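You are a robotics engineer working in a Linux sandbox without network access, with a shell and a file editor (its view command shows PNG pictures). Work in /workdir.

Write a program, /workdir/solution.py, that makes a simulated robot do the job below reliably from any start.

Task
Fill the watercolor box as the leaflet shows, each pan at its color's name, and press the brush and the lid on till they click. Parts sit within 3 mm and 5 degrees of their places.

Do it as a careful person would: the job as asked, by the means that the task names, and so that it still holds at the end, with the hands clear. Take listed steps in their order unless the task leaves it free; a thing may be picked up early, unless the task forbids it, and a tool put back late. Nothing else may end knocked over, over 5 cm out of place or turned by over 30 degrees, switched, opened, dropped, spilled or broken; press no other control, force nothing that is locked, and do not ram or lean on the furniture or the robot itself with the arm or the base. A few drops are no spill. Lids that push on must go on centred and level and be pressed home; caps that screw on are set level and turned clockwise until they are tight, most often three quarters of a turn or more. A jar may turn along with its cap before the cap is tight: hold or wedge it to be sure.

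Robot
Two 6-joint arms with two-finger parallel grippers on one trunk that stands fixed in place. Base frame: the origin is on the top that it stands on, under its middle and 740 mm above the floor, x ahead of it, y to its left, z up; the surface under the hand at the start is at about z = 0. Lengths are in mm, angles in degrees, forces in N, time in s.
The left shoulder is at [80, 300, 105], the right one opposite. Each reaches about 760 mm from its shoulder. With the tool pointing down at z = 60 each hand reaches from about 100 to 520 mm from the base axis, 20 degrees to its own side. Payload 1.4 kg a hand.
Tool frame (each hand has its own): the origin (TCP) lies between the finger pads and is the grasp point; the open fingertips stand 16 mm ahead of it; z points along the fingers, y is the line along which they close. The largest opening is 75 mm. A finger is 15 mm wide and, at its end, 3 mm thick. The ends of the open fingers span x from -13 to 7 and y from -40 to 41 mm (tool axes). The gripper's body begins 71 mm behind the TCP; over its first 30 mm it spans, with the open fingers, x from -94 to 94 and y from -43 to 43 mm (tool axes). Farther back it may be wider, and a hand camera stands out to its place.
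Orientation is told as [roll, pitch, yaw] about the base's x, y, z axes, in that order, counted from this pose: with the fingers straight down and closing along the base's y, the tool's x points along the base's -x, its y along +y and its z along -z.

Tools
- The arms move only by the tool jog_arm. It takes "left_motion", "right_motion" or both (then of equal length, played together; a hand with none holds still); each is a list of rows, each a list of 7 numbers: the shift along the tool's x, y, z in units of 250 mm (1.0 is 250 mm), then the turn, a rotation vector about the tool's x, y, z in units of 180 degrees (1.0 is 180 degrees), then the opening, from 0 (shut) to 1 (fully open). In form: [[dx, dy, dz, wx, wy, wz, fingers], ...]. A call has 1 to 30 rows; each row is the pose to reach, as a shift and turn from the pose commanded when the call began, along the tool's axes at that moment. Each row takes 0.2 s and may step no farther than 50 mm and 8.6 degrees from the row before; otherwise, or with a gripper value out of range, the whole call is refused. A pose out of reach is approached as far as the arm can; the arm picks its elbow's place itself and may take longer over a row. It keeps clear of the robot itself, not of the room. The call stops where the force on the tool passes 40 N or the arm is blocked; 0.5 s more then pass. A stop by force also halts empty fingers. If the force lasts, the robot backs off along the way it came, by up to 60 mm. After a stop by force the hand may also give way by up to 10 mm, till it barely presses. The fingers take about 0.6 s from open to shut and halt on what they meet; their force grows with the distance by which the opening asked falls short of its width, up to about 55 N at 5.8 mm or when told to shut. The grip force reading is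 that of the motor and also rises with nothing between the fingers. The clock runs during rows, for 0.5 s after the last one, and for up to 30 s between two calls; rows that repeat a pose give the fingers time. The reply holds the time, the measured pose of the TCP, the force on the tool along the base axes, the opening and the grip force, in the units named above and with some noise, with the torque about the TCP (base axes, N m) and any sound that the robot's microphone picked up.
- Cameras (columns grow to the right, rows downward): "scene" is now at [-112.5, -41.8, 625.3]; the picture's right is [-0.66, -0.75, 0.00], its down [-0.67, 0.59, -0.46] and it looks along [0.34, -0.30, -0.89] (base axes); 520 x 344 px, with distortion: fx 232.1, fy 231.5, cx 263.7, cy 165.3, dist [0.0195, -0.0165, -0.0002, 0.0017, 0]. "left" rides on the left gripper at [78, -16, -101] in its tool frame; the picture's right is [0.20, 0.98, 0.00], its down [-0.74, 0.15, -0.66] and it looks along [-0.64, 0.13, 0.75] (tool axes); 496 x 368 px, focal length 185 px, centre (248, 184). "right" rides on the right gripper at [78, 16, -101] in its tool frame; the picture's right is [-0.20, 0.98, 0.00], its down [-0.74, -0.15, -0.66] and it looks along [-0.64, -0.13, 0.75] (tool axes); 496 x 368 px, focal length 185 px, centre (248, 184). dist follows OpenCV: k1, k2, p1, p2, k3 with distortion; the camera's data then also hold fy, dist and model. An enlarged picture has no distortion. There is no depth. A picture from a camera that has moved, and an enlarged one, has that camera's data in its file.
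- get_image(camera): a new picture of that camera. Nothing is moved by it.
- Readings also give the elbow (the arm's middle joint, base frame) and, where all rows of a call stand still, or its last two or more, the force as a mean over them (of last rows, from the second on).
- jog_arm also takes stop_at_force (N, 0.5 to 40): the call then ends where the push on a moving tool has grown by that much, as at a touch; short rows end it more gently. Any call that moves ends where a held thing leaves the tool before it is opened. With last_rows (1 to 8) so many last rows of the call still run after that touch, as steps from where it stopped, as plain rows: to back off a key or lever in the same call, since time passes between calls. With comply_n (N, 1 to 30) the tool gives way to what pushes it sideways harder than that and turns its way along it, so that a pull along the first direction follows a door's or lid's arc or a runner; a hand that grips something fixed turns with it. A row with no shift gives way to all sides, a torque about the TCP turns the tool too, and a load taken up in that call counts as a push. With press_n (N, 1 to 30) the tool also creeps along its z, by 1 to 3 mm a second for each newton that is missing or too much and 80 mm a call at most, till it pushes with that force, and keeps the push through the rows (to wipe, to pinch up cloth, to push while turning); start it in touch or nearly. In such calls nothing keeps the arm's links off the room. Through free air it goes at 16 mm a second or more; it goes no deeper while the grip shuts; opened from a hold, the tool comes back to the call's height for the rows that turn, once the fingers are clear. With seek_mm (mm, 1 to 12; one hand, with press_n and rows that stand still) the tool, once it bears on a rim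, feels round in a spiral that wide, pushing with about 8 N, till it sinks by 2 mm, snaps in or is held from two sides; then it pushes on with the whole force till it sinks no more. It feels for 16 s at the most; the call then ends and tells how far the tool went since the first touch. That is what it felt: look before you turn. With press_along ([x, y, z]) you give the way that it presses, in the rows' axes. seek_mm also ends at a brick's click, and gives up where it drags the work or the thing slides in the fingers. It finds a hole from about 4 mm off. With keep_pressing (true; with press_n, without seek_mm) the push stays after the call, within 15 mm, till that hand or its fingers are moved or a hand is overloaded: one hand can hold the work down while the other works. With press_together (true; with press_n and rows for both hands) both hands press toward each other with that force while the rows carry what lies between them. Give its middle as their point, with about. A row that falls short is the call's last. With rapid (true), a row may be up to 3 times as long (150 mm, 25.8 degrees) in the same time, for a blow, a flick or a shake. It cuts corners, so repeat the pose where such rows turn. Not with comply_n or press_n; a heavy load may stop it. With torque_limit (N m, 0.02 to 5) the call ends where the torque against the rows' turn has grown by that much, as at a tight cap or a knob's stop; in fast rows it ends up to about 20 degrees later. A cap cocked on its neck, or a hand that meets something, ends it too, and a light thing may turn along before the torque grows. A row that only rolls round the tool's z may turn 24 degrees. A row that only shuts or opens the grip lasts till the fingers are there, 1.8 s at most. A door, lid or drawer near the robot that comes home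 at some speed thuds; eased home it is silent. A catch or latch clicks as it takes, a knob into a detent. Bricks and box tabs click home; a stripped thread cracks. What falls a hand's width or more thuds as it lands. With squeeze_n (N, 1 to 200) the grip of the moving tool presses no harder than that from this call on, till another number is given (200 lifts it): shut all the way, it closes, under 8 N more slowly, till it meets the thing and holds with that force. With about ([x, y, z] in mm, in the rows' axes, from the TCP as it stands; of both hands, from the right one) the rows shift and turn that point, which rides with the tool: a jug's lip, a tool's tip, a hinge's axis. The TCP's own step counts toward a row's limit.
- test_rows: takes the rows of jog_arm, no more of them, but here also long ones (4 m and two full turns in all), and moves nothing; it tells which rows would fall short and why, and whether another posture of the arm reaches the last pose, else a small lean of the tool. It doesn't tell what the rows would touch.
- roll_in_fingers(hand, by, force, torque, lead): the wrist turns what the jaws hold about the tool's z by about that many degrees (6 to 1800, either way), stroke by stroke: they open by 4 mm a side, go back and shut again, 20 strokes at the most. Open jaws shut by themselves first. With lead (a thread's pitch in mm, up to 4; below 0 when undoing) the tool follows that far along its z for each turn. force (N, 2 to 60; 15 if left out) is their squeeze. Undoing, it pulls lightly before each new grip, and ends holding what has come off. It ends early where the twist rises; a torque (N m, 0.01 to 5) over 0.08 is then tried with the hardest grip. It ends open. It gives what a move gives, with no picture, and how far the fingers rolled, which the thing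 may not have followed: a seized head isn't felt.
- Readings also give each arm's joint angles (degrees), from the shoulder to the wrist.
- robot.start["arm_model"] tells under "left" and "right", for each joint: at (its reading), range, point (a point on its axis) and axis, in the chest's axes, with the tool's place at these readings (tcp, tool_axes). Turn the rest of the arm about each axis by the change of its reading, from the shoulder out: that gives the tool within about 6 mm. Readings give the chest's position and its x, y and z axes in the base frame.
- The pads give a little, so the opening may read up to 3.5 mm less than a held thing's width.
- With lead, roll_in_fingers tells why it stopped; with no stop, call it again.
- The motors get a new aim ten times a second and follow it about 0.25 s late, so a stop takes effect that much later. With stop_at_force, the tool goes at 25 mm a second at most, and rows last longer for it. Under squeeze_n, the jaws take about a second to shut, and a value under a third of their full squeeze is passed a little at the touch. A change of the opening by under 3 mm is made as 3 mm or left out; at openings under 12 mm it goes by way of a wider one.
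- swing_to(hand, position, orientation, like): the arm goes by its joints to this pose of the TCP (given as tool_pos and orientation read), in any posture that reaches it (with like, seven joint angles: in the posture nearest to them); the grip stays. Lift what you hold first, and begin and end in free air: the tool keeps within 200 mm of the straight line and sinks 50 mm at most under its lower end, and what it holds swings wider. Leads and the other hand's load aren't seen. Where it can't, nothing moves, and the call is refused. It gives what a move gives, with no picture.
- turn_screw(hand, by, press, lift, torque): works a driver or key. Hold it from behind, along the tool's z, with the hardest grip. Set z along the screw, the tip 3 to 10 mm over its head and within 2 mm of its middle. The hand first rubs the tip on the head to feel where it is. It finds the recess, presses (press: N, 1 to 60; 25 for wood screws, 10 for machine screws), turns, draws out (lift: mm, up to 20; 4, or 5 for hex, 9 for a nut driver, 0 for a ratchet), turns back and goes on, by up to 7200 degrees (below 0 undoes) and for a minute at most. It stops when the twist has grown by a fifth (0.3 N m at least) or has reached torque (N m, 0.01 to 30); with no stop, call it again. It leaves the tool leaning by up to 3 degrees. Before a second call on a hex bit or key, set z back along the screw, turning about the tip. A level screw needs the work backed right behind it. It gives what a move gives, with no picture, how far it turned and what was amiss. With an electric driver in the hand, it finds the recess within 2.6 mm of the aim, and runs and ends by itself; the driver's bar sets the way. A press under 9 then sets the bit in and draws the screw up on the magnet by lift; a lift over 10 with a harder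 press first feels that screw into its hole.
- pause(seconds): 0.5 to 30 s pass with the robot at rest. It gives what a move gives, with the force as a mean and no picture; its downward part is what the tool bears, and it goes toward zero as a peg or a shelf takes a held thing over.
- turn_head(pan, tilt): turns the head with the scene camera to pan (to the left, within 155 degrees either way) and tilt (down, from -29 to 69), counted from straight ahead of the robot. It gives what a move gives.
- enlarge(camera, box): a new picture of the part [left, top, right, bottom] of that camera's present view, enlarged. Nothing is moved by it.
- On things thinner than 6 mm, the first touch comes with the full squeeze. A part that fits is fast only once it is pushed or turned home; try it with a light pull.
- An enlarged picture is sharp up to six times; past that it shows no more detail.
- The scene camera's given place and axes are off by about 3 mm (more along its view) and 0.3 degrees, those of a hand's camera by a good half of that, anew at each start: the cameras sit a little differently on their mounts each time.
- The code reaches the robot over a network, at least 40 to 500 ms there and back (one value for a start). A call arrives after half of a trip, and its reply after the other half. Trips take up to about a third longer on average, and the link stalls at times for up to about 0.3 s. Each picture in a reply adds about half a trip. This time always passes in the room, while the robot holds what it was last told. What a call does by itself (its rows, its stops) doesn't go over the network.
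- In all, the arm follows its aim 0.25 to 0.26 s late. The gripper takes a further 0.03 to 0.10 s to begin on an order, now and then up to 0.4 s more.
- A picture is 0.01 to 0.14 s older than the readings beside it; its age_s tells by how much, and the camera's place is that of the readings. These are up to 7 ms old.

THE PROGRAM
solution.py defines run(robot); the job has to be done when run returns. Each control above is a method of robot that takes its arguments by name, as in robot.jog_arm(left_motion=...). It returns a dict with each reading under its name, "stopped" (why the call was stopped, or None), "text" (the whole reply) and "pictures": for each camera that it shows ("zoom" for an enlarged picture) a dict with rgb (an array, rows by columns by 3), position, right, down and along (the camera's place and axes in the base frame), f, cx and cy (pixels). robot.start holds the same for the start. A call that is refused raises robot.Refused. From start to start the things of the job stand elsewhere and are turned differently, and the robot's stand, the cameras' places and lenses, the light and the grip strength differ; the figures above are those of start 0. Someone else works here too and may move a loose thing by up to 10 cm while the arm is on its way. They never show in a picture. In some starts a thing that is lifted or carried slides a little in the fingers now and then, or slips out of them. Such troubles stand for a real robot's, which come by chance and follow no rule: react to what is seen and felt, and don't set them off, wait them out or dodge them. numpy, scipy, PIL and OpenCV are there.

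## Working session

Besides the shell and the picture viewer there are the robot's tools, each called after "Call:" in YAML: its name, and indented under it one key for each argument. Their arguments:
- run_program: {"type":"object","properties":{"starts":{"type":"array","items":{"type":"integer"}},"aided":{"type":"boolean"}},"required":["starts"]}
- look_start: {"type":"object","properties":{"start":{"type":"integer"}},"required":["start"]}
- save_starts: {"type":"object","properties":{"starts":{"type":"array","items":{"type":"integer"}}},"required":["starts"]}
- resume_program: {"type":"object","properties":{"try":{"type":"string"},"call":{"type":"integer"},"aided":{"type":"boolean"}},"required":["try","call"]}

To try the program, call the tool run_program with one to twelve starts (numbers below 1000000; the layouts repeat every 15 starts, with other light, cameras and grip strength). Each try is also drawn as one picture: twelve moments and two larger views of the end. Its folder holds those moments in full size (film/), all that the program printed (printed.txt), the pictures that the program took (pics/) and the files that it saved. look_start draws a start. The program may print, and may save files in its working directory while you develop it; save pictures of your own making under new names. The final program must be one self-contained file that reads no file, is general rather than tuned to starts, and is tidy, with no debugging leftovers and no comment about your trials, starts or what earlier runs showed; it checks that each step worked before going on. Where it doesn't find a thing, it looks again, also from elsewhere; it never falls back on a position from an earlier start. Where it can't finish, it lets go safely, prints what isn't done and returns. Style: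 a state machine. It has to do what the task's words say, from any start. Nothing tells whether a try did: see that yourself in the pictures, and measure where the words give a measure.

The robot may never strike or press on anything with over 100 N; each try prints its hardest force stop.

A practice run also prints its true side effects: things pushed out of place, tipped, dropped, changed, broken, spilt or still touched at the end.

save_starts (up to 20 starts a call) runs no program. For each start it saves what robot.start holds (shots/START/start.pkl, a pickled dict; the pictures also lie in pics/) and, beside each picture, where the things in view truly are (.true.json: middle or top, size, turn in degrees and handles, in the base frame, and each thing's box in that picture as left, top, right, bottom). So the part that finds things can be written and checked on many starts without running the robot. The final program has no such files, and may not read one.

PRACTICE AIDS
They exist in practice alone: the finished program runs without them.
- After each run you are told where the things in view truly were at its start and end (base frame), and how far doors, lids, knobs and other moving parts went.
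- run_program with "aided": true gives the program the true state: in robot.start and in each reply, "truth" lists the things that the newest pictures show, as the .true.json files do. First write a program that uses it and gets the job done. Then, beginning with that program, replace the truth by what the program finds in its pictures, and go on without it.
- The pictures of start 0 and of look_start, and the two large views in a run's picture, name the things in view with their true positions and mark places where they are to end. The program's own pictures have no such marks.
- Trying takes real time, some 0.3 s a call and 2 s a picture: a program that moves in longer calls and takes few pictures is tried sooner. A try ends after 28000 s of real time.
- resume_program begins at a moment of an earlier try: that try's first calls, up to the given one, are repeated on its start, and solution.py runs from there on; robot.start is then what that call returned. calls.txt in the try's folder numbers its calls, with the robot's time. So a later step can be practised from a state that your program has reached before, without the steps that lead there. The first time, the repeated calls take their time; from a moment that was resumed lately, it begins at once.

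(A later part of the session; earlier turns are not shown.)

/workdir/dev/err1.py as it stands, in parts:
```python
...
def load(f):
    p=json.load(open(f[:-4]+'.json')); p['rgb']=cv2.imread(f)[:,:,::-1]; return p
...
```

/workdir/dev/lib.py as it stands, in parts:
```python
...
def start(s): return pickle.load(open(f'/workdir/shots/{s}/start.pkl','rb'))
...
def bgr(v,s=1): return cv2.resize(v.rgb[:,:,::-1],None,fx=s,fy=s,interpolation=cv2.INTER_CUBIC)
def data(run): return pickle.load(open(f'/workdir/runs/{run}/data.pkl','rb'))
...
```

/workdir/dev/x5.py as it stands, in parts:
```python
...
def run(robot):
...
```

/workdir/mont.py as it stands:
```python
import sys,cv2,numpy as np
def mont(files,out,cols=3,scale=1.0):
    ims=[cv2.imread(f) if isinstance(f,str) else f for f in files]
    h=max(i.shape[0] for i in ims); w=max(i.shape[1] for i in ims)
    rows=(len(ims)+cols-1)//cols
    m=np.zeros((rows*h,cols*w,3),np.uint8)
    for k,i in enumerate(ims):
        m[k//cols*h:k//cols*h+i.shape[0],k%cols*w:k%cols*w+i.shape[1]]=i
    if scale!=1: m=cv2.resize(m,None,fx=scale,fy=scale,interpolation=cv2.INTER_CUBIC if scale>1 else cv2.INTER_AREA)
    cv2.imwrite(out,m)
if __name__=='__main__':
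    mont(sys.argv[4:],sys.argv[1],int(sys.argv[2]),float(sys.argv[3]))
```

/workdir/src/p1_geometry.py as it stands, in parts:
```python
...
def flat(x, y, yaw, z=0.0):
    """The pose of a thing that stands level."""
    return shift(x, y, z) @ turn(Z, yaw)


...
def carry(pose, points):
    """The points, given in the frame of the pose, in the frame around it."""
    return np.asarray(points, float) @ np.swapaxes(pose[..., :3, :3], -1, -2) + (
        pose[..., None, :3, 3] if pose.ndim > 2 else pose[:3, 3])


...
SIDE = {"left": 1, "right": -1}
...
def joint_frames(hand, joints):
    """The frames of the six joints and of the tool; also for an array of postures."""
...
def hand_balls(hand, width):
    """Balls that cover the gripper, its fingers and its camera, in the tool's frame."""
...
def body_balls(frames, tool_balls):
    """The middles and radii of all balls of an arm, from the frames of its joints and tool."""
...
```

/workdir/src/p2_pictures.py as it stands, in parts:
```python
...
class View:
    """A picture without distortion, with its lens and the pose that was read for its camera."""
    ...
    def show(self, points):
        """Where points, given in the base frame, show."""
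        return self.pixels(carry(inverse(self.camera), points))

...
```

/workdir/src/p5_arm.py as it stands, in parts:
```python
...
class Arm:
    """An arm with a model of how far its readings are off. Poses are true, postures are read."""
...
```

Call:
run_program:
  starts: [15,16,17,18,19,20,22,23,25,27,28]
  aided: true

```text
start 15: the program ran to its end; ended at 60 s after 85 calls; force stops 0; side effects: none; picture: runs/014_start15/film.png
truly, at the start (base frame, mm): watercolor tray middle [293.0, -309.0, 14.0], turned -90.0 degrees; yellow paint pan middle [185.0, 10.0, 7.0], turned -116.0 degrees; orange paint pan middle [109.0, -27.0, 7.0], turned -58.0 degrees; red paint pan middle [260.0, -6.0, 7.0], turned 47.0 degrees; pink paint pan middle [267.0, 71.0, 7.0], turned 133.0 degrees; purple paint pan middle [109.0, 43.0, 7.0], turned 160.0 degrees; blue paint pan middle [439.0, -116.0, 7.0], turned -81.0 degrees; teal paint pan middle [318.0, -84.0, 7.0], turned -160.0 degrees; green paint pan middle [189.0, -204.0, 7.0], turned 171.0 degrees; brown paint pan middle [224.0, -95.0, 7.0], turned 74.0 degrees; black paint pan middle [372.0, -134.0, 7.0], turned -128.0 degrees; amber vial middle [147.0, -271.0, 15.0], turned 74.0 degrees; steel water cup middle [432.0, -270.0, 14.0], turned -76.0 degrees; square mixing dish middle [419.0, 50.0, 9.0], turned -57.0 degrees; travel brush middle [430.0, -419.0, 17.0], turned -75.0 degrees; clear lid middle [208.0, -689.0, 30.0], turned 37.0 degrees
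truly, at the end (base frame, mm): watercolor tray middle [293.0, -309.0, 14.0], turned -90.0 degrees; blue paint pan middle [439.0, -116.0, 7.0], turned -81.0 degrees; teal paint pan middle [318.0, -84.0, 7.0], turned -160.0 degrees; brown paint pan middle [224.0, -95.0, 7.0], turned 74.0 degrees; black paint pan middle [372.0, -134.0, 7.0], turned -128.0 degrees; steel water cup middle [432.0, -270.0, 14.0], turned -76.0 degrees; square mixing dish middle [419.0, 50.0, 9.0], turned -57.0 degrees; travel brush middle [430.0, -419.0, 17.0], turned -75.0 degrees; clear lid middle [208.0, -689.0, 30.0], turned 37.0 degrees; brush rest middle [430.0, -419.0, 8.0], turned -75.0 degrees; leaflet middle [587.0, -310.0, 133.0], turned -90.0 degrees; brown shore block middle [388.0, 309.0, 7.0], turned 98.0 degrees; sample sunset plaque middle [243.0, 570.0, 99.0], turned 90.0 degrees; purple ray block middle [491.0, 270.0, 7.0], turned -150.0 degrees; yellow sun block middle [498.0, 379.0, 15.0], turned 110.0 degrees
0 0 real 90

start 16: the program ran to its end; ended at 16 s after 26 calls; force stops 0; side effects: none; picture: runs/014_start16/film.png
truly, at the start (base frame, mm): watercolor tray middle [533.0, 147.0, 14.0], turned -15.0 degrees; yellow paint pan middle [248.0, 9.0, 7.0], turned 32.0 degrees; orange paint pan middle [467.0, -32.0, 7.0], turned 101.0 degrees; red paint pan middle [98.0, 9.0, 7.0], turned 53.0 degrees; pink paint pan middle [295.0, -72.0, 7.0], turned -159.0 degrees; purple paint pan middle [327.0, -157.0, 7.0], turned 27.0 degrees; blue paint pan middle [213.0, 189.0, 7.0], turned 10.0 degrees; teal paint pan middle [263.0, 118.0, 7.0], turned 28.0 degrees; green paint pan middle [298.0, 66.0, 7.0], turned -28.0 degrees; brown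 paint pan middle [368.0, 61.0, 7.0], turned 154.0 degrees; black paint pan middle [135.0, 199.0, 7.0], turned -26.0 degrees; amber vial middle [526.0, 386.0, 15.0], turned 61.0 degrees; steel water cup middle [292.0, 225.0, 14.0], turned -165.0 degrees; square mixing dish middle [109.0, 130.0, 9.0], turned -3.0 degrees; travel brush middle [385.0, 310.0, 17.0], turned 68.0 degrees; clear lid middle [697.0, 395.0, 30.0], turned 143.0 degrees
truly, at the end (base frame, mm): watercolor tray middle [533.0, 147.0, 14.0], turned -15.0 degrees; orange paint pan middle [467.0, -32.0, 7.0], turned 101.0 degrees; amber vial middle [526.0, 386.0, 15.0], turned 61.0 degrees; travel brush middle [385.0, 310.0, 17.0], turned 68.0 degrees; clear lid middle [697.0, 395.0, 30.0], turned 143.0 degrees; leaflet middle [316.0, 492.0, 133.0], turned 47.0 degrees; brush rest middle [385.0, 310.0, 8.0], turned 68.0 degrees; brown shore block middle [-69.0, -156.0, 7.0], turned -127.0 degrees; sample sunset plaque middle [-150.0, -444.0, 99.0], turned -135.0 degrees
0 0 real 39

start 17: the program ran to its end; ended at 30 s after 34 calls; force stops 0; side effects: none; picture: runs/014_start17/film.png
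truly, at the start (base frame, mm): watercolor tray middle [485.0, -132.0, 14.0], turned -109.0 degrees; yellow paint pan middle [235.0, -24.0, 7.0], turned -7.0 degrees; orange paint pan middle [328.0, -46.0, 7.0], turned 171.0 degrees; red paint pan middle [123.0, -8.0, 7.0], turned -13.0 degrees; pink paint pan middle [208.0, 88.0, 7.0], turned 2.0 degrees; purple paint pan middle [89.0, -90.0, 7.0], turned -86.0 degrees; blue paint pan middle [436.0, 77.0, 7.0], turned -9.0 degrees; teal paint pan middle [338.0, 113.0, 7.0], turned -14.0 degrees; green paint pan middle [338.0, 41.0, 7.0], turned -179.0 degrees; brown paint pan middle [282.0, -152.0, 7.0], turned -16.0 degrees; black paint pan middle [183.0, -22.0, 7.0], turned -10.0 degrees; amber vial middle [199.0, 209.0, 15.0], turned -163.0 degrees; steel water cup middle [435.0, 134.0, 14.0], turned 83.0 degrees; square mixing dish middle [250.0, 278.0, 9.0], turned 98.0 degrees; travel brush middle [566.0, 114.0, 17.0], turned 23.0 degrees; clear lid middle [796.0, -121.0, 30.0], turned 50.0 degrees
truly, at the end (base frame, mm): watercolor tray middle [485.0, -132.0, 14.0], turned -109.0 degrees; blue paint pan middle [436.0, 77.0, 7.0], turned -9.0 degrees; teal paint pan middle [338.0, 113.0, 7.0], turned -14.0 degrees; steel water cup middle [435.0, 134.0, 14.0], turned 83.0 degrees; square mixing dish middle [250.0, 278.0, 9.0], turned 98.0 degrees; travel brush middle [566.0, 114.0, 17.0], turned 23.0 degrees; clear lid middle [796.0, -121.0, 30.0], turned 50.0 degrees; leaflet middle [538.0, 277.0, 133.0], turned -1.0 degrees
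None 0 no way
no way
no way
real 49

start 18: the program ran to its end; ended at 27 s after 26 calls; force stops 0; side effects: none; picture: runs/014_start18/film.png
truly, at the start (base frame, mm): watercolor tray middle [239.0, -251.0, 14.0], turned -84.0 degrees; yellow paint pan middle [277.0, 25.0, 7.0], turned -158.0 degrees; orange paint pan middle [199.0, -62.0, 7.0], turned 176.0 degrees; red paint pan middle [385.0, 115.0, 7.0], turned 82.0 degrees; pink paint pan middle [109.0, 100.0, 7.0], turned -164.0 degrees; purple paint pan middle [171.0, 134.0, 7.0], turned -14.0 degrees; blue paint pan middle [435.0, -63.0, 7.0], turned -100.0 degrees; teal paint pan middle [336.0, -9.0, 7.0], turned -88.0 degrees; green paint pan middle [267.0, -58.0, 7.0], turned -100.0 degrees; brown paint pan middle [38.0, -114.0, 7.0], turned 83.0 degrees; black paint pan middle [420.0, 2.0, 7.0], turned 151.0 degrees; amber vial middle [92.0, -52.0, 15.0], turned -75.0 degrees; steel water cup middle [414.0, -133.0, 14.0], turned 164.0 degrees; square mixing dish middle [483.0, 35.0, 9.0], turned 108.0 degrees; travel brush middle [404.0, -401.0, 17.0], turned -84.0 degrees; clear lid middle [253.0, -592.0, 30.0], turned 90.0 degrees
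truly, at the end (base frame, mm): red paint pan middle [385.0, 115.0, 7.0], turned 82.0 degrees; blue paint pan middle [435.0, -63.0, 7.0], turned -100.0 degrees; black paint pan middle [420.0, 2.0, 7.0], turned 151.0 degrees; steel water cup middle [414.0, -133.0, 14.0], turned 164.0 degrees; square mixing dish middle [483.0, 35.0, 9.0], turned 108.0 degrees; travel brush middle [404.0, -401.0, 17.0], turned -84.0 degrees; clear lid middle [253.0, -592.0, 30.0], turned 90.0 degrees; brown shore block middle [388.0, 359.0, 7.0], turned 98.0 degrees; brush rest middle [404.0, -401.0, 8.0], turned -84.0 degrees; sample sunset plaque middle [243.0, 620.0, 99.0], turned 90.0 degrees; purple ray block middle [491.0, 320.0, 7.0], turned -150.0 degrees; yellow sun block middle [498.0, 429.0, 15.0], turned 110.0 degrees; leaflet middle [579.0, -249.0, 133.0], turned -90.0 degrees
0 0 real 44

start 19: the program ran to its end; ended at 40 s after 34 calls; force stops 0; side effects: none; picture: runs/014_start19/film.png
truly, at the start (base frame, mm): watercolor tray middle [503.0, -43.0, 14.0], turned 3.0 degrees; yellow paint pan middle [261.0, 21.0, 7.0], turned 17.0 degrees; orange paint pan middle [255.0, -67.0, 7.0], turned -18.0 degrees; red paint pan middle [92.0, 121.0, 7.0], turned -107.0 degrees; pink paint pan middle [166.0, 50.0, 7.0], turned 99.0 degrees; purple paint pan middle [213.0, -175.0, 7.0], turned 117.0 degrees; blue paint pan middle [377.0, 112.0, 7.0], turned -41.0 degrees; teal paint pan middle [298.0, 92.0, 7.0], turned 89.0 degrees; green paint pan middle [321.0, -53.0, 7.0], turned -34.0 degrees; brown paint pan middle [334.0, -215.0, 7.0], turned -112.0 degrees; black paint pan middle [316.0, 41.0, 7.0], turned -18.0 degrees; amber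 vial middle [285.0, 137.0, 15.0], turned 15.0 degrees; steel water cup middle [420.0, -163.0, 14.0], turned -75.0 degrees; square mixing dish middle [105.0, -48.0, 9.0], turned 77.0 degrees; travel brush middle [605.0, 118.0, 17.0], turned -29.0 degrees; clear lid middle [785.0, -20.0, 30.0], turned 83.0 degrees
truly, at the end (base frame, mm): watercolor tray middle [503.0, -43.0, 14.0], turned 3.0 degrees; purple paint pan middle [213.0, -175.0, 7.0], turned 117.0 degrees; blue paint pan middle [377.0, 112.0, 7.0], turned -41.0 degrees; brown paint pan middle [334.0, -215.0, 7.0], turned -112.0 degrees; amber vial middle [285.0, 137.0, 15.0], turned 15.0 degrees; steel water cup middle [420.0, -163.0, 14.0], turned -75.0 degrees; travel brush middle [605.0, 118.0, 17.0], turned -29.0 degrees; clear lid middle [785.0, -20.0, 30.0], turned 83.0 degrees; brush rest middle [605.0, 118.0, 8.0], turned -29.0 degrees; leaflet middle [526.0, 278.0, 133.0], turned -2.0 degrees
None 0 no way
no way
no way
real 58

start 20: the program ran to its end; ended at 20 s after 26 calls; force stops 0; side effects: none; picture: runs/014_start20/film.png
truly, at the start (base frame, mm): watercolor tray middle [211.0, 64.0, 14.0], turned -158.0 degrees; yellow paint pan middle [339.0, 223.0, 7.0], turned -7.0 degrees; orange paint pan middle [218.0, 371.0, 7.0], turned 156.0 degrees; red paint pan middle [308.0, 387.0, 7.0], turned 105.0 degrees; pink paint pan middle [261.0, 457.0, 7.0], turned 29.0 degrees; blue paint pan middle [316.0, 323.0, 7.0], turned -86.0 degrees; teal paint pan middle [423.0, 301.0, 7.0], turned 67.0 degrees; green paint pan middle [270.0, 261.0, 7.0], turned -51.0 degrees; brown paint pan middle [127.0, 225.0, 7.0], turned -71.0 degrees; black paint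 pan middle [413.0, 368.0, 7.0], turned -86.0 degrees; amber vial middle [468.0, 375.0, 15.0], turned 102.0 degrees; steel water cup middle [377.0, 487.0, 14.0], turned 119.0 degrees; square mixing dish middle [437.0, 168.0, 9.0], turned -157.0 degrees; travel brush middle [449.0, 35.0, 17.0], turned -92.0 degrees; clear lid middle [255.0, -251.0, 30.0], turned 86.0 degrees; wine can middle [510.0, -475.0, 48.0], turned 90.0 degrees
truly, at the end (base frame, mm): yellow paint pan middle [339.0, 223.0, 7.0], turned -7.0 degrees; red paint pan middle [308.0, 387.0, 7.0], turned 105.0 degrees; blue paint pan middle [316.0, 323.0, 7.0], turned -86.0 degrees; teal paint pan middle [423.0, 301.0, 7.0], turned 67.0 degrees; black paint pan middle [413.0, 368.0, 7.0], turned -86.0 degrees; amber vial middle [468.0, 375.0, 15.0], turned 102.0 degrees; steel water cup middle [377.0, 487.0, 14.0], turned 119.0 degrees; square mixing dish middle [437.0, 168.0, 9.0], turned -157.0 degrees; travel brush middle [449.0, 35.0, 17.0], turned -92.0 degrees; wine can middle [510.0, -475.0, 48.0], turned 90.0 degrees
0 0 real 39

start 22: the program ran to its end; ended at 30 s after 34 calls; force stops 0; side effects: none; picture: runs/014_start22/film.png
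truly, at the start (base frame, mm): watercolor tray middle [523.0, -121.0, 14.0], turned 143.0 degrees; yellow paint pan middle [376.0, 64.0, 7.0], turned 63.0 degrees; orange paint pan middle [234.0, -151.0, 7.0], turned -157.0 degrees; red paint pan middle [167.0, 48.0, 7.0], turned -19.0 degrees; pink paint pan middle [103.0, -20.0, 7.0], turned -11.0 degrees; purple paint pan middle [179.0, -262.0, 7.0], turned -75.0 degrees; blue paint pan middle [347.0, 121.0, 7.0], turned 167.0 degrees; teal paint pan middle [219.0, 57.0, 7.0], turned -28.0 degrees; green paint pan middle [313.0, 46.0, 7.0], turned -6.0 degrees; brown paint pan middle [341.0, -29.0, 7.0], turned 95.0 degrees; black paint pan middle [208.0, -20.0, 7.0], turned -34.0 degrees; amber vial middle [273.0, -14.0, 15.0], turned -178.0 degrees; steel water cup middle [464.0, 87.0, 14.0], turned 91.0 degrees; square mixing dish middle [267.0, 239.0, 9.0], turned -10.0 degrees; travel brush middle [576.0, 102.0, 17.0], turned -30.0 degrees; clear lid middle [776.0, 21.0, 30.0], turned 86.0 degrees
truly, at the end (base frame, mm): watercolor tray middle [523.0, -121.0, 14.0], turned 143.0 degrees; yellow paint pan middle [376.0, 64.0, 7.0], turned 63.0 degrees; orange paint pan middle [234.0, -151.0, 7.0], turned -157.0 degrees; purple paint pan middle [179.0, -262.0, 7.0], turned -75.0 degrees; blue paint pan middle [347.0, 121.0, 7.0], turned 167.0 degrees; steel water cup middle [464.0, 87.0, 14.0], turned 91.0 degrees; square mixing dish middle [267.0, 239.0, 9.0], turned -10.0 degrees; clear lid middle [776.0, 21.0, 30.0], turned 86.0 degrees; leaflet middle [542.0, 281.0, 133.0], turned 1.0 degrees; brush rest middle [576.0, 102.0, 8.0], turned -30.0 degrees
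None 0 no way
no way
no way
real 56

start 23: the program ran to its end; ended at 14 s after 26 calls; force stops 0; side effects: none; picture: runs/014_start23/film.png
truly, at the start (base frame, mm): watercolor tray middle [284.0, -302.0, 14.0], turned -91.0 degrees; yellow paint pan middle [282.0, -38.0, 7.0], turned -173.0 degrees; orange paint pan middle [116.0, -61.0, 7.0], turned -113.0 degrees; red paint pan middle [384.0, 5.0, 7.0], turned 74.0 degrees; pink paint pan middle [342.0, 120.0, 7.0], turned 10.0 degrees; purple paint pan middle [227.0, 53.0, 7.0], turned -161.0 degrees; blue paint pan middle [444.0, -85.0, 7.0], turned -96.0 degrees; teal paint pan middle [374.0, -101.0, 7.0], turned -77.0 degrees; green paint pan middle [279.0, -131.0, 7.0], turned -105.0 degrees; brown paint pan middle [112.0, -154.0, 7.0], turned 110.0 degrees; black paint pan middle [400.0, -162.0, 7.0], turned -107.0 degrees; amber vial middle [326.0, -489.0, 15.0], turned 83.0 degrees; steel water cup middle [458.0, 15.0, 14.0], turned -119.0 degrees; square mixing dish middle [133.0, -243.0, 9.0], turned -96.0 degrees; travel brush middle [444.0, -300.0, 17.0], turned -91.0 degrees; clear lid middle [286.0, -628.0, 30.0], turned -6.0 degrees
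truly, at the end (base frame, mm): watercolor tray middle [284.0, -302.0, 14.0], turned -91.0 degrees; blue paint pan middle [444.0, -85.0, 7.0], turned -96.0 degrees; black paint pan middle [400.0, -162.0, 7.0], turned -107.0 degrees; amber vial middle [326.0, -489.0, 15.0], turned 83.0 degrees; steel water cup middle [458.0, 15.0, 14.0], turned -119.0 degrees; travel brush middle [444.0, -300.0, 17.0], turned -91.0 degrees; clear lid middle [286.0, -628.0, 30.0], turned -6.0 degrees; brown shore block middle [388.0, 309.0, 7.0], turned 98.0 degrees; sample sunset plaque middle [243.0, 570.0, 99.0], turned 90.0 degrees; brush rest middle [444.0, -300.0, 8.0], turned -91.0 degrees; purple ray block middle [491.0, 270.0, 7.0], turned -150.0 degrees; yellow sun block middle [498.0, 379.0, 15.0], turned 110.0 degrees; leaflet middle [577.0, -294.0, 133.0], turned -90.0 degrees
0 0 real 31

start 25: the program ran to its end; ended at 30 s after 34 calls; force stops 0; side effects: none; picture: runs/014_start25/film.png
truly, at the start (base frame, mm): watercolor tray middle [457.0, -87.0, 14.0], turned -108.0 degrees; yellow paint pan middle [191.0, -163.0, 7.0], turned -118.0 degrees; orange paint pan middle [185.0, -268.0, 7.0], turned 166.0 degrees; red paint pan middle [67.0, 121.0, 7.0], turned 161.0 degrees; pink paint pan middle [79.0, -27.0, 7.0], turned -107.0 degrees; purple paint pan middle [53.0, -152.0, 7.0], turned -33.0 degrees; blue paint pan middle [301.0, 85.0, 7.0], turned -42.0 degrees; teal paint pan middle [243.0, 144.0, 7.0], turned 31.0 degrees; green paint pan middle [207.0, -6.0, 7.0], turned -3.0 degrees; brown paint pan middle [279.0, -102.0, 7.0], turned -76.0 degrees; black paint pan middle [122.0, 114.0, 7.0], turned -152.0 degrees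; amber vial middle [358.0, 113.0, 15.0], turned -35.0 degrees; steel water cup middle [271.0, -18.0, 14.0], turned -121.0 degrees; square mixing dish middle [197.0, 232.0, 9.0], turned 154.0 degrees; clear lid middle [752.0, 42.0, 30.0], turned 7.0 degrees; leaflet middle [588.0, 252.0, 143.0], turned 10.0 degrees
truly, at the end (base frame, mm): watercolor tray middle [457.0, -87.0, 14.0], turned -108.0 degrees; purple paint pan middle [53.0, -152.0, 7.0], turned -33.0 degrees; clear lid middle [752.0, 42.0, 30.0], turned 7.0 degrees; leaflet middle [588.0, 252.0, 143.0], turned 10.0 degrees
0 0 no way
no way
real 59

start 27: the program ran to its end; ended at 14 s after 26 calls; force stops 0; side effects: none; picture: runs/014_start27/film.png
truly, at the start (base frame, mm): watercolor tray middle [274.0, -252.0, 14.0], turned -93.0 degrees; yellow paint pan middle [249.0, 75.0, 7.0], turned -119.0 degrees; orange paint pan middle [89.0, 44.0, 7.0], turned 13.0 degrees; red paint pan middle [344.0, 92.0, 7.0], turned -77.0 degrees; pink paint pan middle [210.0, 210.0, 7.0], turned 99.0 degrees; purple paint pan middle [196.0, 117.0, 7.0], turned -15.0 degrees; blue paint pan middle [443.0, -91.0, 7.0], turned -7.0 degrees; teal paint pan middle [282.0, -71.0, 7.0], turned -155.0 degrees; green paint pan middle [369.0, -58.0, 7.0], turned -48.0 degrees; brown paint pan middle [152.0, 8.0, 7.0], turned 172.0 degrees; black paint pan middle [301.0, 10.0, 7.0], turned 116.0 degrees; amber vial middle [456.0, -342.0, 15.0], turned -127.0 degrees; steel water cup middle [411.0, -183.0, 14.0], turned 24.0 degrees; square mixing dish middle [443.0, 195.0, 9.0], turned -9.0 degrees; travel brush middle [388.0, -330.0, 17.0], turned -90.0 degrees; clear lid middle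 [261.0, -568.0, 30.0], turned 177.0 degrees
truly, at the end (base frame, mm): blue paint pan middle [443.0, -91.0, 7.0], turned -7.0 degrees; amber vial middle [456.0, -342.0, 15.0], turned -127.0 degrees; steel water cup middle [411.0, -183.0, 14.0], turned 24.0 degrees; square mixing dish middle [443.0, 195.0, 9.0], turned -9.0 degrees; travel brush middle [388.0, -330.0, 17.0], turned -90.0 degrees; clear lid middle [261.0, -568.0, 30.0], turned 177.0 degrees; brush rest middle [388.0, -330.0, 8.0], turned -90.0 degrees; brown shore block middle [388.0, 409.0, 7.0], turned 98.0 degrees; purple ray block middle [491.0, 370.0, 7.0], turned -150.0 degrees; sample sunset plaque middle [243.0, 670.0, 99.0], turned 90.0 degrees
0 0 real 38

start 28: the program ran to its end; ended at 14 s after 26 calls; force stops 0; side effects: none; picture: runs/014_start28/film.png
truly, at the start (base frame, mm): watercolor tray middle [223.0, -343.0, 14.0], turned 99.0 degrees; yellow paint pan middle [285.0, -143.0, 7.0], turned -101.0 degrees; orange paint pan middle [123.0, 8.0, 7.0], turned 72.0 degrees; red paint pan middle [380.0, 98.0, 7.0], turned -22.0 degrees; pink paint pan middle [389.0, 33.0, 7.0], turned 15.0 degrees; purple paint pan middle [270.0, 25.0, 7.0], turned 6.0 degrees; blue paint pan middle [362.0, -78.0, 7.0], turned -109.0 degrees; teal paint pan middle [405.0, -212.0, 7.0], turned 32.0 degrees; green paint pan middle [293.0, -72.0, 7.0], turned 80.0 degrees; brown paint pan middle [218.0, -71.0, 7.0], turned -53.0 degrees; black paint pan middle [435.0, -128.0, 7.0], turned 59.0 degrees; amber vial middle [571.0, -21.0, 15.0], turned 174.0 degrees; steel water cup middle [141.0, -82.0, 14.0], turned -33.0 degrees; square mixing dish middle [514.0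, -54.0, 9.0], turned 27.0 degrees; travel brush middle [384.0, -419.0, 17.0], turned -118.0 degrees; clear lid middle [331.0, -677.0, 30.0], turned 178.0 degrees
truly, at the end (base frame, mm): teal paint pan middle [405.0, -212.0, 7.0], turned 32.0 degrees; black paint pan middle [435.0, -128.0, 7.0], turned 59.0 degrees; amber vial middle [571.0, -21.0, 15.0], turned 174.0 degrees; square mixing dish middle [514.0, -54.0, 9.0], turned 27.0 degrees; travel brush middle [384.0, -419.0, 17.0], turned -118.0 degrees; clear lid middle [331.0, -677.0, 30.0], turned 178.0 degrees; brown shore block middle [388.0, 309.0, 7.0], turned 98.0 degrees; sample sunset plaque middle [243.0, 570.0, 99.0], turned 90.0 degrees; brush rest middle [384.0, -419.0, 8.0], turned -118.0 degrees; purple ray block middle [491.0, 270.0, 7.0], turned -150.0 degrees; yellow sun block middle [498.0, 379.0, 15.0], turned 110.0 degrees; leaflet middle [580.0, -327.0, 133.0], turned -89.0 degrees
0 0 real 38
```

```bash
cd /workdir/dev; cat > t.py <<'EOF'
from lib import *
ims=[]
for s in (17,15):
    D=data(f'014_start{s}'); S=[d for d in D if d[0]=='survey']
    for d in S: ims.append(bgr(View(*d[1]))); print(s,{h:j.round() for h,j in d[2].items()})
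mont(ims,'/workdir/pics/m.png',2,0.75)
for s in range(15): S=start(s); print(s,S['left_tool_pos'],S['right_tool_pos'],S['head pan, tilt'])
EOF
python3 t.py
```

```text
17 {'left': array([ 15.,   3., 100.,  77.,  -0.,  16.]), 'right': array([ 0., 25., 73., 83., -0.,  0.])}
17 {'left': array([ 16.,   3., 100.,  77.,  -0.,  16.]), 'right': array([ -1., -40.,  90.,  84.,  -1.,  -1.])}
15 {'left': array([-0., 25., 73., 82.,  0., -0.]), 'right': array([ 0., 25., 73., 82., -0.,  0.])}
15 {'left': array([  1., -40.,  90.,  84.,   1.,   1.]), 'right': array([ -1., -40.,  90.,  84.,  -0.,  -0.])}
0 [399.0, 297.9, 125.9] [398.8, -298.2, 130.8] [-41.4, 62.9]
1 [398.8, 297.6, 131.1] [398.2, -298.0, 130.9] [24.0, 56.2]
2 [293.3, 377.0, 131.3] [397.2, -297.9, 131.2] [3.2, 55.1]
3 [399.7, 297.5, 115.2] [398.6, -298.1, 131.0] [-27.2, 64.9]
4 [292.3, 376.7, 124.8] [398.5, -298.5, 124.5] [-14.6, 59.0]
5 [187.4, 626.3, 111.9] [397.6, -298.1, 131.0] [7.7, 62.7]
6 [379.9, 407.6, 132.4] [398.7, -298.0, 131.2] [-13.1, 53.5]
7 [293.0, 376.9, 132.5] [397.2, -297.7, 131.7] [10.2, 53.1]
8 [397.8, 297.9, 131.3] [397.8, -298.5, 130.6] [-17.7, 57.7]
9 [397.0, 297.8, 131.7] [397.0, -297.9, 131.0] [-29.3, 55.0]
10 [379.3, 407.8, 131.6] [398.4, -298.1, 130.8] [-3.0, 57.2]
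11 [398.4, 297.9, 131.6] [397.6, -298.1, 130.9] [-33.7, 55.8]
12 [398.4, 297.8, 128.3] [398.3, -298.2, 130.8] [-27.8, 53.8]
13 [398.2, 298.2, 128.9] [398.5, -298.0, 130.6] [-29.9, 56.4]
14 [398.5, 297.7, 131.0] [398.2, -298.3, 130.8] [-39.2, 59.7]
```

View /workdir/pics/m.png

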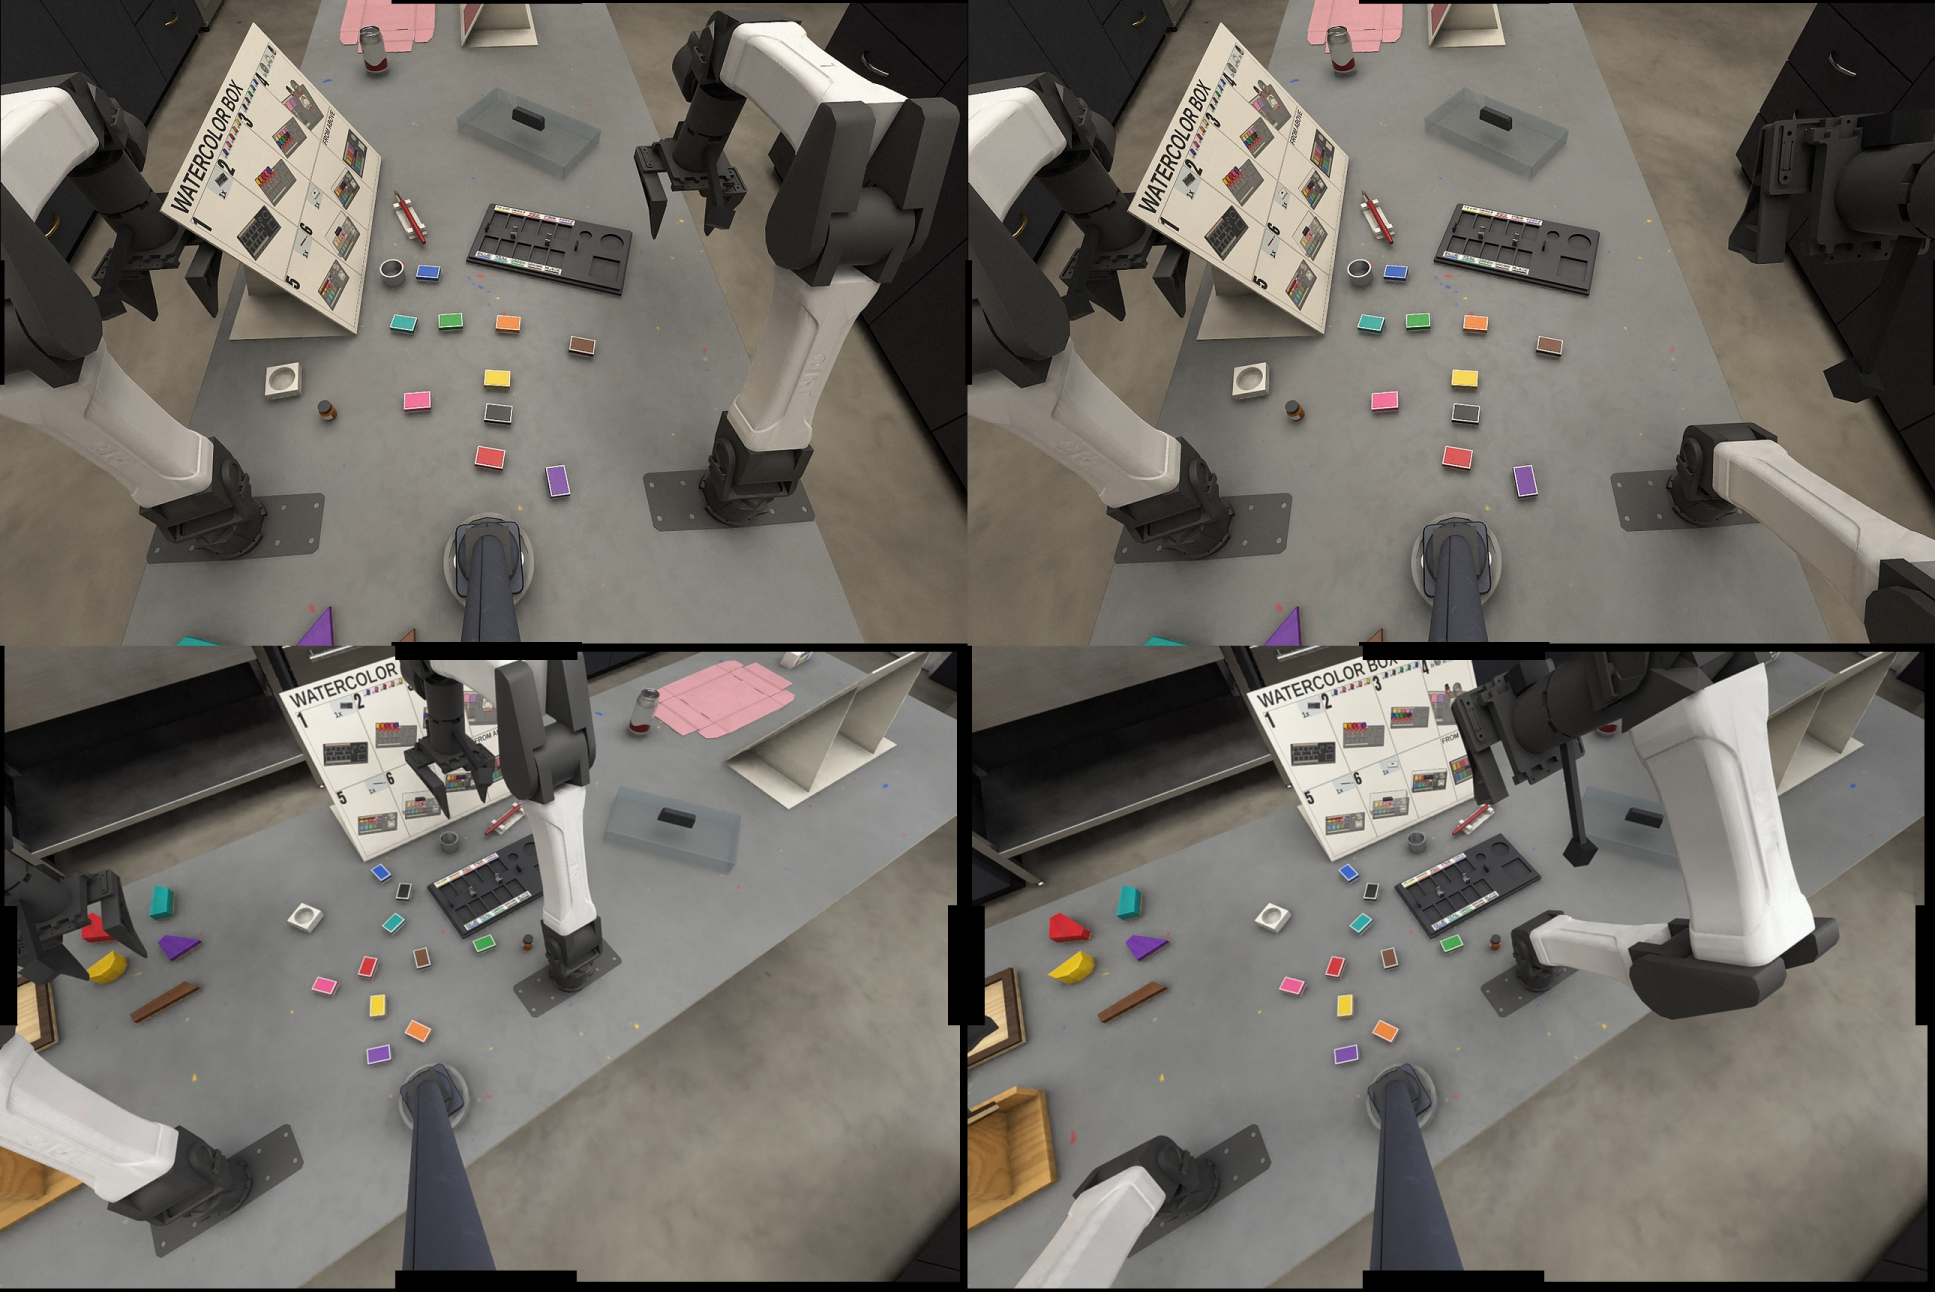

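```bash
cd /workdir/dev; cat > t.py <<'EOF'
from lib import *
import re
R=pickle.load(open('/workdir/runs/014_start15/rows.pkl','rb'))
hb=hand_balls('right',38)
for roll,lean,side,z,q,text in R:
    m=re.search(r'short: rows? ([\d, to]+)\((.*?);',text)
    if m:
        i=int(re.findall(r'\d+',m.group(1))[0])-1
        F=joint_frames('right',q[max(i-1,0):i+1]); M,r=body_balls(F,hb)
        own=slice(0,8); far=slice(14,None)
        d=np.linalg.norm(M[:,far,None]-M[:,None,own],axis=-1)-r[far,None]-r[own]
        k=np.unravel_index(d[-1].argmin(),d[-1].shape)
        print(roll,lean,side,z,'first bad',i,len(q),'r=%d'%(F[-1][-1][0,3]-60),q[i].round().astype(int),d.min((1,2)).round(),M[-1,far][k[0]].round()-(60,-300,0),int(r[far][k[0]]),k[1],m.group(2)[-22:])
    else: print(roll,lean,side,z,'ok',len(q),q[-1].round())
EOF
python3 t.py | cut -c1-170
```

```text
0 0 0 12 first bad 11 23 r=150 [  0 -13 139  54   0   0] [-11. -19.] [ 58.  17. 138.] 20 1  meet the robot's body
0 0 0 70 first bad 15 23 r=110 [  0 -27 134  73   0   0] [-10. -16.] [ 18.  17. 196.] 20 3  meet the robot's body
0 -15 0 12 first bad 14 23 r=124 [  0  -3 135  63   0   0] [ -3. -11.] [ 64.  17. 158.] 20 2  meet the robot's body
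0 -15 0 70 first bad 17 23 r=94 [  0 -15 131  79   0   0] [ -9. -14.] [ 34.  17. 216.] 20 3  meet the robot's body
0 -30 0 12 first bad 18 23 r=88 [  0   6 136  68   0   0] [ -9. -16.] [ 63.  17. 167.] 20 2  meet the robot's body
0 -30 0 70 first bad 12 16 r=78 [  0  -3 130  83   0   0] [ -7. -11.] [ 53.  17. 225.] 20 4  meet the robot's body
0 15 0 12 first bad 7 23 r=185 [  0 -21 143  43   0   0] [-11. -20.] [ 69.  17. 110.] 20 1  meet the robot's body
0 15 0 70 first bad 10 23 r=155 [  0 -31 135  61   0   0] [-2. -8.] [ 39.  17. 168.] 20 2  meet the robot's body
0 0 25 12 first bad 11 23 r=150 [-22  -5 136  58 -23 -24] [ -7. -15.] [ 58. -38. 133.] 20 1  meet the robot's body
0 0 25 70 first bad 15 23 r=109 [-27 -18 133  77 -22 -29] [ -8. -11.] [ 18. -38. 191.] 20 3  meet the robot's body
0 0 -25 12 first bad 15 23 r=109 [ 27 -13 143  62  22  29] [ -9. -11.] [ 18.  69. 119.] 20 1  meet the robot's body
0 0 -25 70 first bad 20 23 r=60 [ 37 -27 139  84  20  39] [ -3. -11.] [ 57.  -8. 110.] 4 1  meet the robot's body
50 0 0 12 first bad 16 23 r=99 [ 15 -30 149  61   0 -35] [ 3. -1.] [ 87.  24. 102.] 19 1  meet the robot's body
50 0 0 70 first bad 16 23 r=100 [ 15 -32 136  76   0 -35] [12.  3.] [ 79.  15. 113.] 6 1  meet the robot's body
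50 -15 0 12 first bad 18 23 r=84 [ 12 -16 145  66  -3 -38] [ 8. -1.] [77. 22. 85.] 12 1  meet the robot's body
50 -15 0 70 first bad 17 23 r=94 [ 12 -18 132  81  -3 -39] [13.  3.] [76. 11. 93.] 3 1  meet the robot's body
50 -30 0 12 first bad 20 23 r=68 [ 11  -2 142  70  -5 -41] [ 8. -1.] [46. 10. 27.] 2 0  meet the robot's body
50 -30 0 70 first bad 10 15 r=88 [ 10  -4 129  85  -5 -42] [ 6. -3.] [66. 10. 85.] 2 1  meet the robot's body
50 15 0 12 first bad 12 23 r=135 [ 16 -38 152  51   4 -35] [-1. -4.] [ 38. -60. 115.] 20 1  meet the robot's body
50 15 0 70 first bad 15 22 r=105 [ 21 -46 141  71   5 -30] [ 5. -4.] [ 70.  22. 132.] 12 1  meet the robot's body
50 0 25 12 first bad 15 23 r=110 [-19 -22 146  65 -24 -70] [17.  7.] [ 97. -16. 104.] 19 1  meet the robot's body
50 0 25 70 first bad 16 20 r=100 [-20 -28 135  82 -23 -72] [13.  3.] [ 79.  -5. 115.] 6 1  meet the robot's body
50 0 -25 12 first bad 12 23 r=139 [ 33  -4 139  58  21 -15] [ 3. -5.] [ 68.  -1. 151.] 20 2  meet the robot's body
50 0 -25 70 first bad 15 23 r=109 [ 38 -15 134  77  19  -9] [-10. -17.] [ 38.  -1. 209.] 20 3  meet the robot's body
-50 0 0 12 first bad 16 23 r=99 [-15 -30 149  61   0  35] [ 9. -1.] [ 87. -24. 102.] 19 1  meet the robot's body
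-50 0 0 70 first bad 16 23 r=100 [-15 -32 136  76   0  35] [12.  3.] [ 79. -15. 113.] 6 1  meet the robot's body
-50 -15 0 12 first bad 18 23 r=84 [-12 -16 145  66   3  38] [ 8. -1.] [ 77. -22.  85.] 12 1  meet the robot's body
-50 -15 0 70 first bad 17 23 r=94 [-12 -18 132  81   3  39] [13.  3.] [ 76. -11.  93.] 3 1  meet the robot's body
-50 -30 0 12 first bad 20 23 r=68 [-11  -2 142  70   5  41] [ 8. -1.] [ 46. -10.  27.] 2 0  meet the robot's body
-50 -30 0 70 first bad 10 15 r=88 [-10  -4 129  85   5  42] [ 6. -3.] [ 66. -10.  85.] 2 1  meet the robot's body
-50 15 0 12 first bad 14 23 r=115 [-19 -44 154  56  -5  32] [ 6. -3.] [ 84. -24.  95.] 19 1  meet the robot's body
-50 15 0 70 first bad 15 22 r=105 [-21 -46 141  71  -5  30] [ 5. -4.] [ 70. -22. 132.] 12 1  meet the robot's body
-50 0 25 12 first bad 17 23 r=90 [-42 -12 147  63 -18   5] [ -6. -14.] [ 44.  21. 161.] 20 2  meet the robot's body
-50 0 25 70 first bad 17 23 r=90 [-42 -18 137  79 -18   5] [ 5. -2.] [ 44.  21. 219.] 20 3  meet the robot's body
-50 0 -25 12 first bad 15 23 r=110 [ 19 -22 146  65  24  70] [17.  7.] [ 97.  16. 104.] 19 1  meet the robot's body
-50 0 -25 70 first bad 16 20 r=100 [ 20 -28 135  82  23  72] [13.  3.] [ 79.   5. 115.] 6 1  meet the robot's body
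100 0 0 12 first bad 13 23 r=130 [ 20 -31 149  62   0 -80] [22. 13.] [103.   5. 102.] 19 1  meet the robot's body
100 0 0 70 first bad 15 21 r=110 [ 23 -38 139  79   0 -77] [12.  4.] [ 76.  16. 140.] 12 1  meet the robot's body
100 -15 0 12 first bad 16 23 r=104 [ 17 -20 145  69  -4 -83] [14.  5.] [85. 16. 88.] 12 1  meet the robot's body
100 -15 0 70 first bad 16 20 r=104 [ 17 -24 134  84  -4 -83] [18.  8.] [ 83.  13. 109.] 4 1  meet the robot's body
100 -30 0 12 first bad 18 23 r=87 [ 15  -7 141  75  -7 -87] [14.  5.] [85. 16. 90.] 12 1  meet the robot's body
100 15 0 12 first bad 12 23 r=135 [ 27 -47 157  56   7 -74] [12.  3.] [90.  5. 92.] 19 1  meet the robot's body
100 15 0 70 first bad 12 20 r=135 [ 27 -47 144  70   7 -74] [20. 11.] [ 89.  16. 129.] 12 1  meet the robot's body
100 0 25 12 ok 13 [ -16.  -26.  146.   66.  -24. -118.]
100 0 25 70 ok 13 [ -16.  -28.  134.   81.  -24. -118.]
100 0 -25 12 first bad 15 23 r=110 [ 49 -12 148  63  16 -49] [14.  5.] [83. 43. 91.] 19 1  meet the robot's body
100 0 -25 70 first bad 15 23 r=109 [ 49 -18 138  80  16 -49] [17.  8.] [ 76.  44. 127.] 12 1  meet the robot's body
-100 0 0 12 first bad 13 23 r=130 [-20 -31 149  62   0  80] [22. 13.] [103.  -5. 102.] 19 1  meet the robot's body
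-100 0 0 70 first bad 15 21 r=110 [-23 -38 139  79   0  77] [12.  4.] [ 76. -16. 140.] 12 1  meet the robot's body
-100 -15 0 12 first bad 16 23 r=104 [-17 -20 145  69   4  83] [14.  5.] [ 85. -16.  88.] 12 1  meet the robot's body
-100 -15 0 70 first bad 16 20 r=104 [-17 -24 134  84   4  83] [18.  8.] [ 83. -13. 109.] 4 1  meet the robot's body
-100 -30 0 12 first bad 18 23 r=87 [-15  -7 141  75   7  87] [14.  5.] [ 85. -16.  90.] 12 1  meet the robot's body
-100 15 0 12 first bad 12 23 r=135 [-27 -47 157  56  -7  74] [12.  3.] [90. -5. 92.] 19 1  meet the robot's body
-100 15 0 70 first bad 12 20 r=135 [-27 -47 144  70  -7  74] [20. 11.] [ 89. -16. 129.] 12 1  meet the robot's body
-100 0 25 12 first bad 15 23 r=110 [-49 -12 148  63 -16  49] [14.  5.] [ 83. -43.  91.] 19 1  meet the robot's body
-100 0 25 70 first bad 15 23 r=110 [-49 -18 138  80 -16  49] [17.  8.] [ 76. -44. 127.] 12 1  meet the robot's body
-100 0 -25 12 ok 13 [ 16. -26. 146.  66.  24. 118.]
-100 0 -25 70 ok 13 [ 16. -28. 134.  81.  24. 118.]
```

```bash
cd /workdir/dev; cat >> lib.py <<'EOF'
KEY={'vial':'amber vial','cup':'steel water cup','dish':'square mixing dish','brush':'travel brush','lid':'clear lid','tray':'watercolor tray'}
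def tpose(th,name):
    t=th.get(KEY.get(name,name+' paint pan'))
    if t: return flat(t['centre'][0],t['centre'][1],t['yaw'],t['centre'][2] if name=='brush' else t['foot_top_z'][0])
def fake_arms(s,joints=None):
    class R: start=start(s%15)
    arms={h:Arm(R,h) for h in SIDE}
    for h in joints or (): arms[h].joints=joints[h]
    return arms
def surveys(run):
    s=int(run.split('start')[1]); S=[d for d in data(run) if d[0]=='survey']
    return [(View(*d[1]),list(fake_arms(s,d[2]).values())) for d in S],S[-1][3],S[0][4]
EOF
cat > t.py <<'EOF'
from lib import *
rows=[]
for s in (15,16,18,19,20,22,23,25,27,28):
    V,th,L=surveys(f'014_start{s}'); v=V[1][0]; row=[]
    for n in ('yellow','pink','brown','black','vial','cup','dish','brush','lid'):
        p=tpose(th,n)
        v=V[0][0] if n=='lid' else V[1][0]
        u=v.show(carry(p,(0,0,10 if n!='lid' else 45))).astype(int); R=32 if n not in('brush','lid') else 96
        im=cv2.getRectSubPix(bgr(v),(2*R,2*R),tuple(map(float,u))); row.append(cv2.resize(im,(192,192),interpolation=cv2.INTER_CUBIC))
    rows.append(np.hstack(row))
cv2.imwrite('/workdir/pics/m.png',np.vstack(rows[:8]))
EOF
python3 t.py
```

```text
(no output)
```

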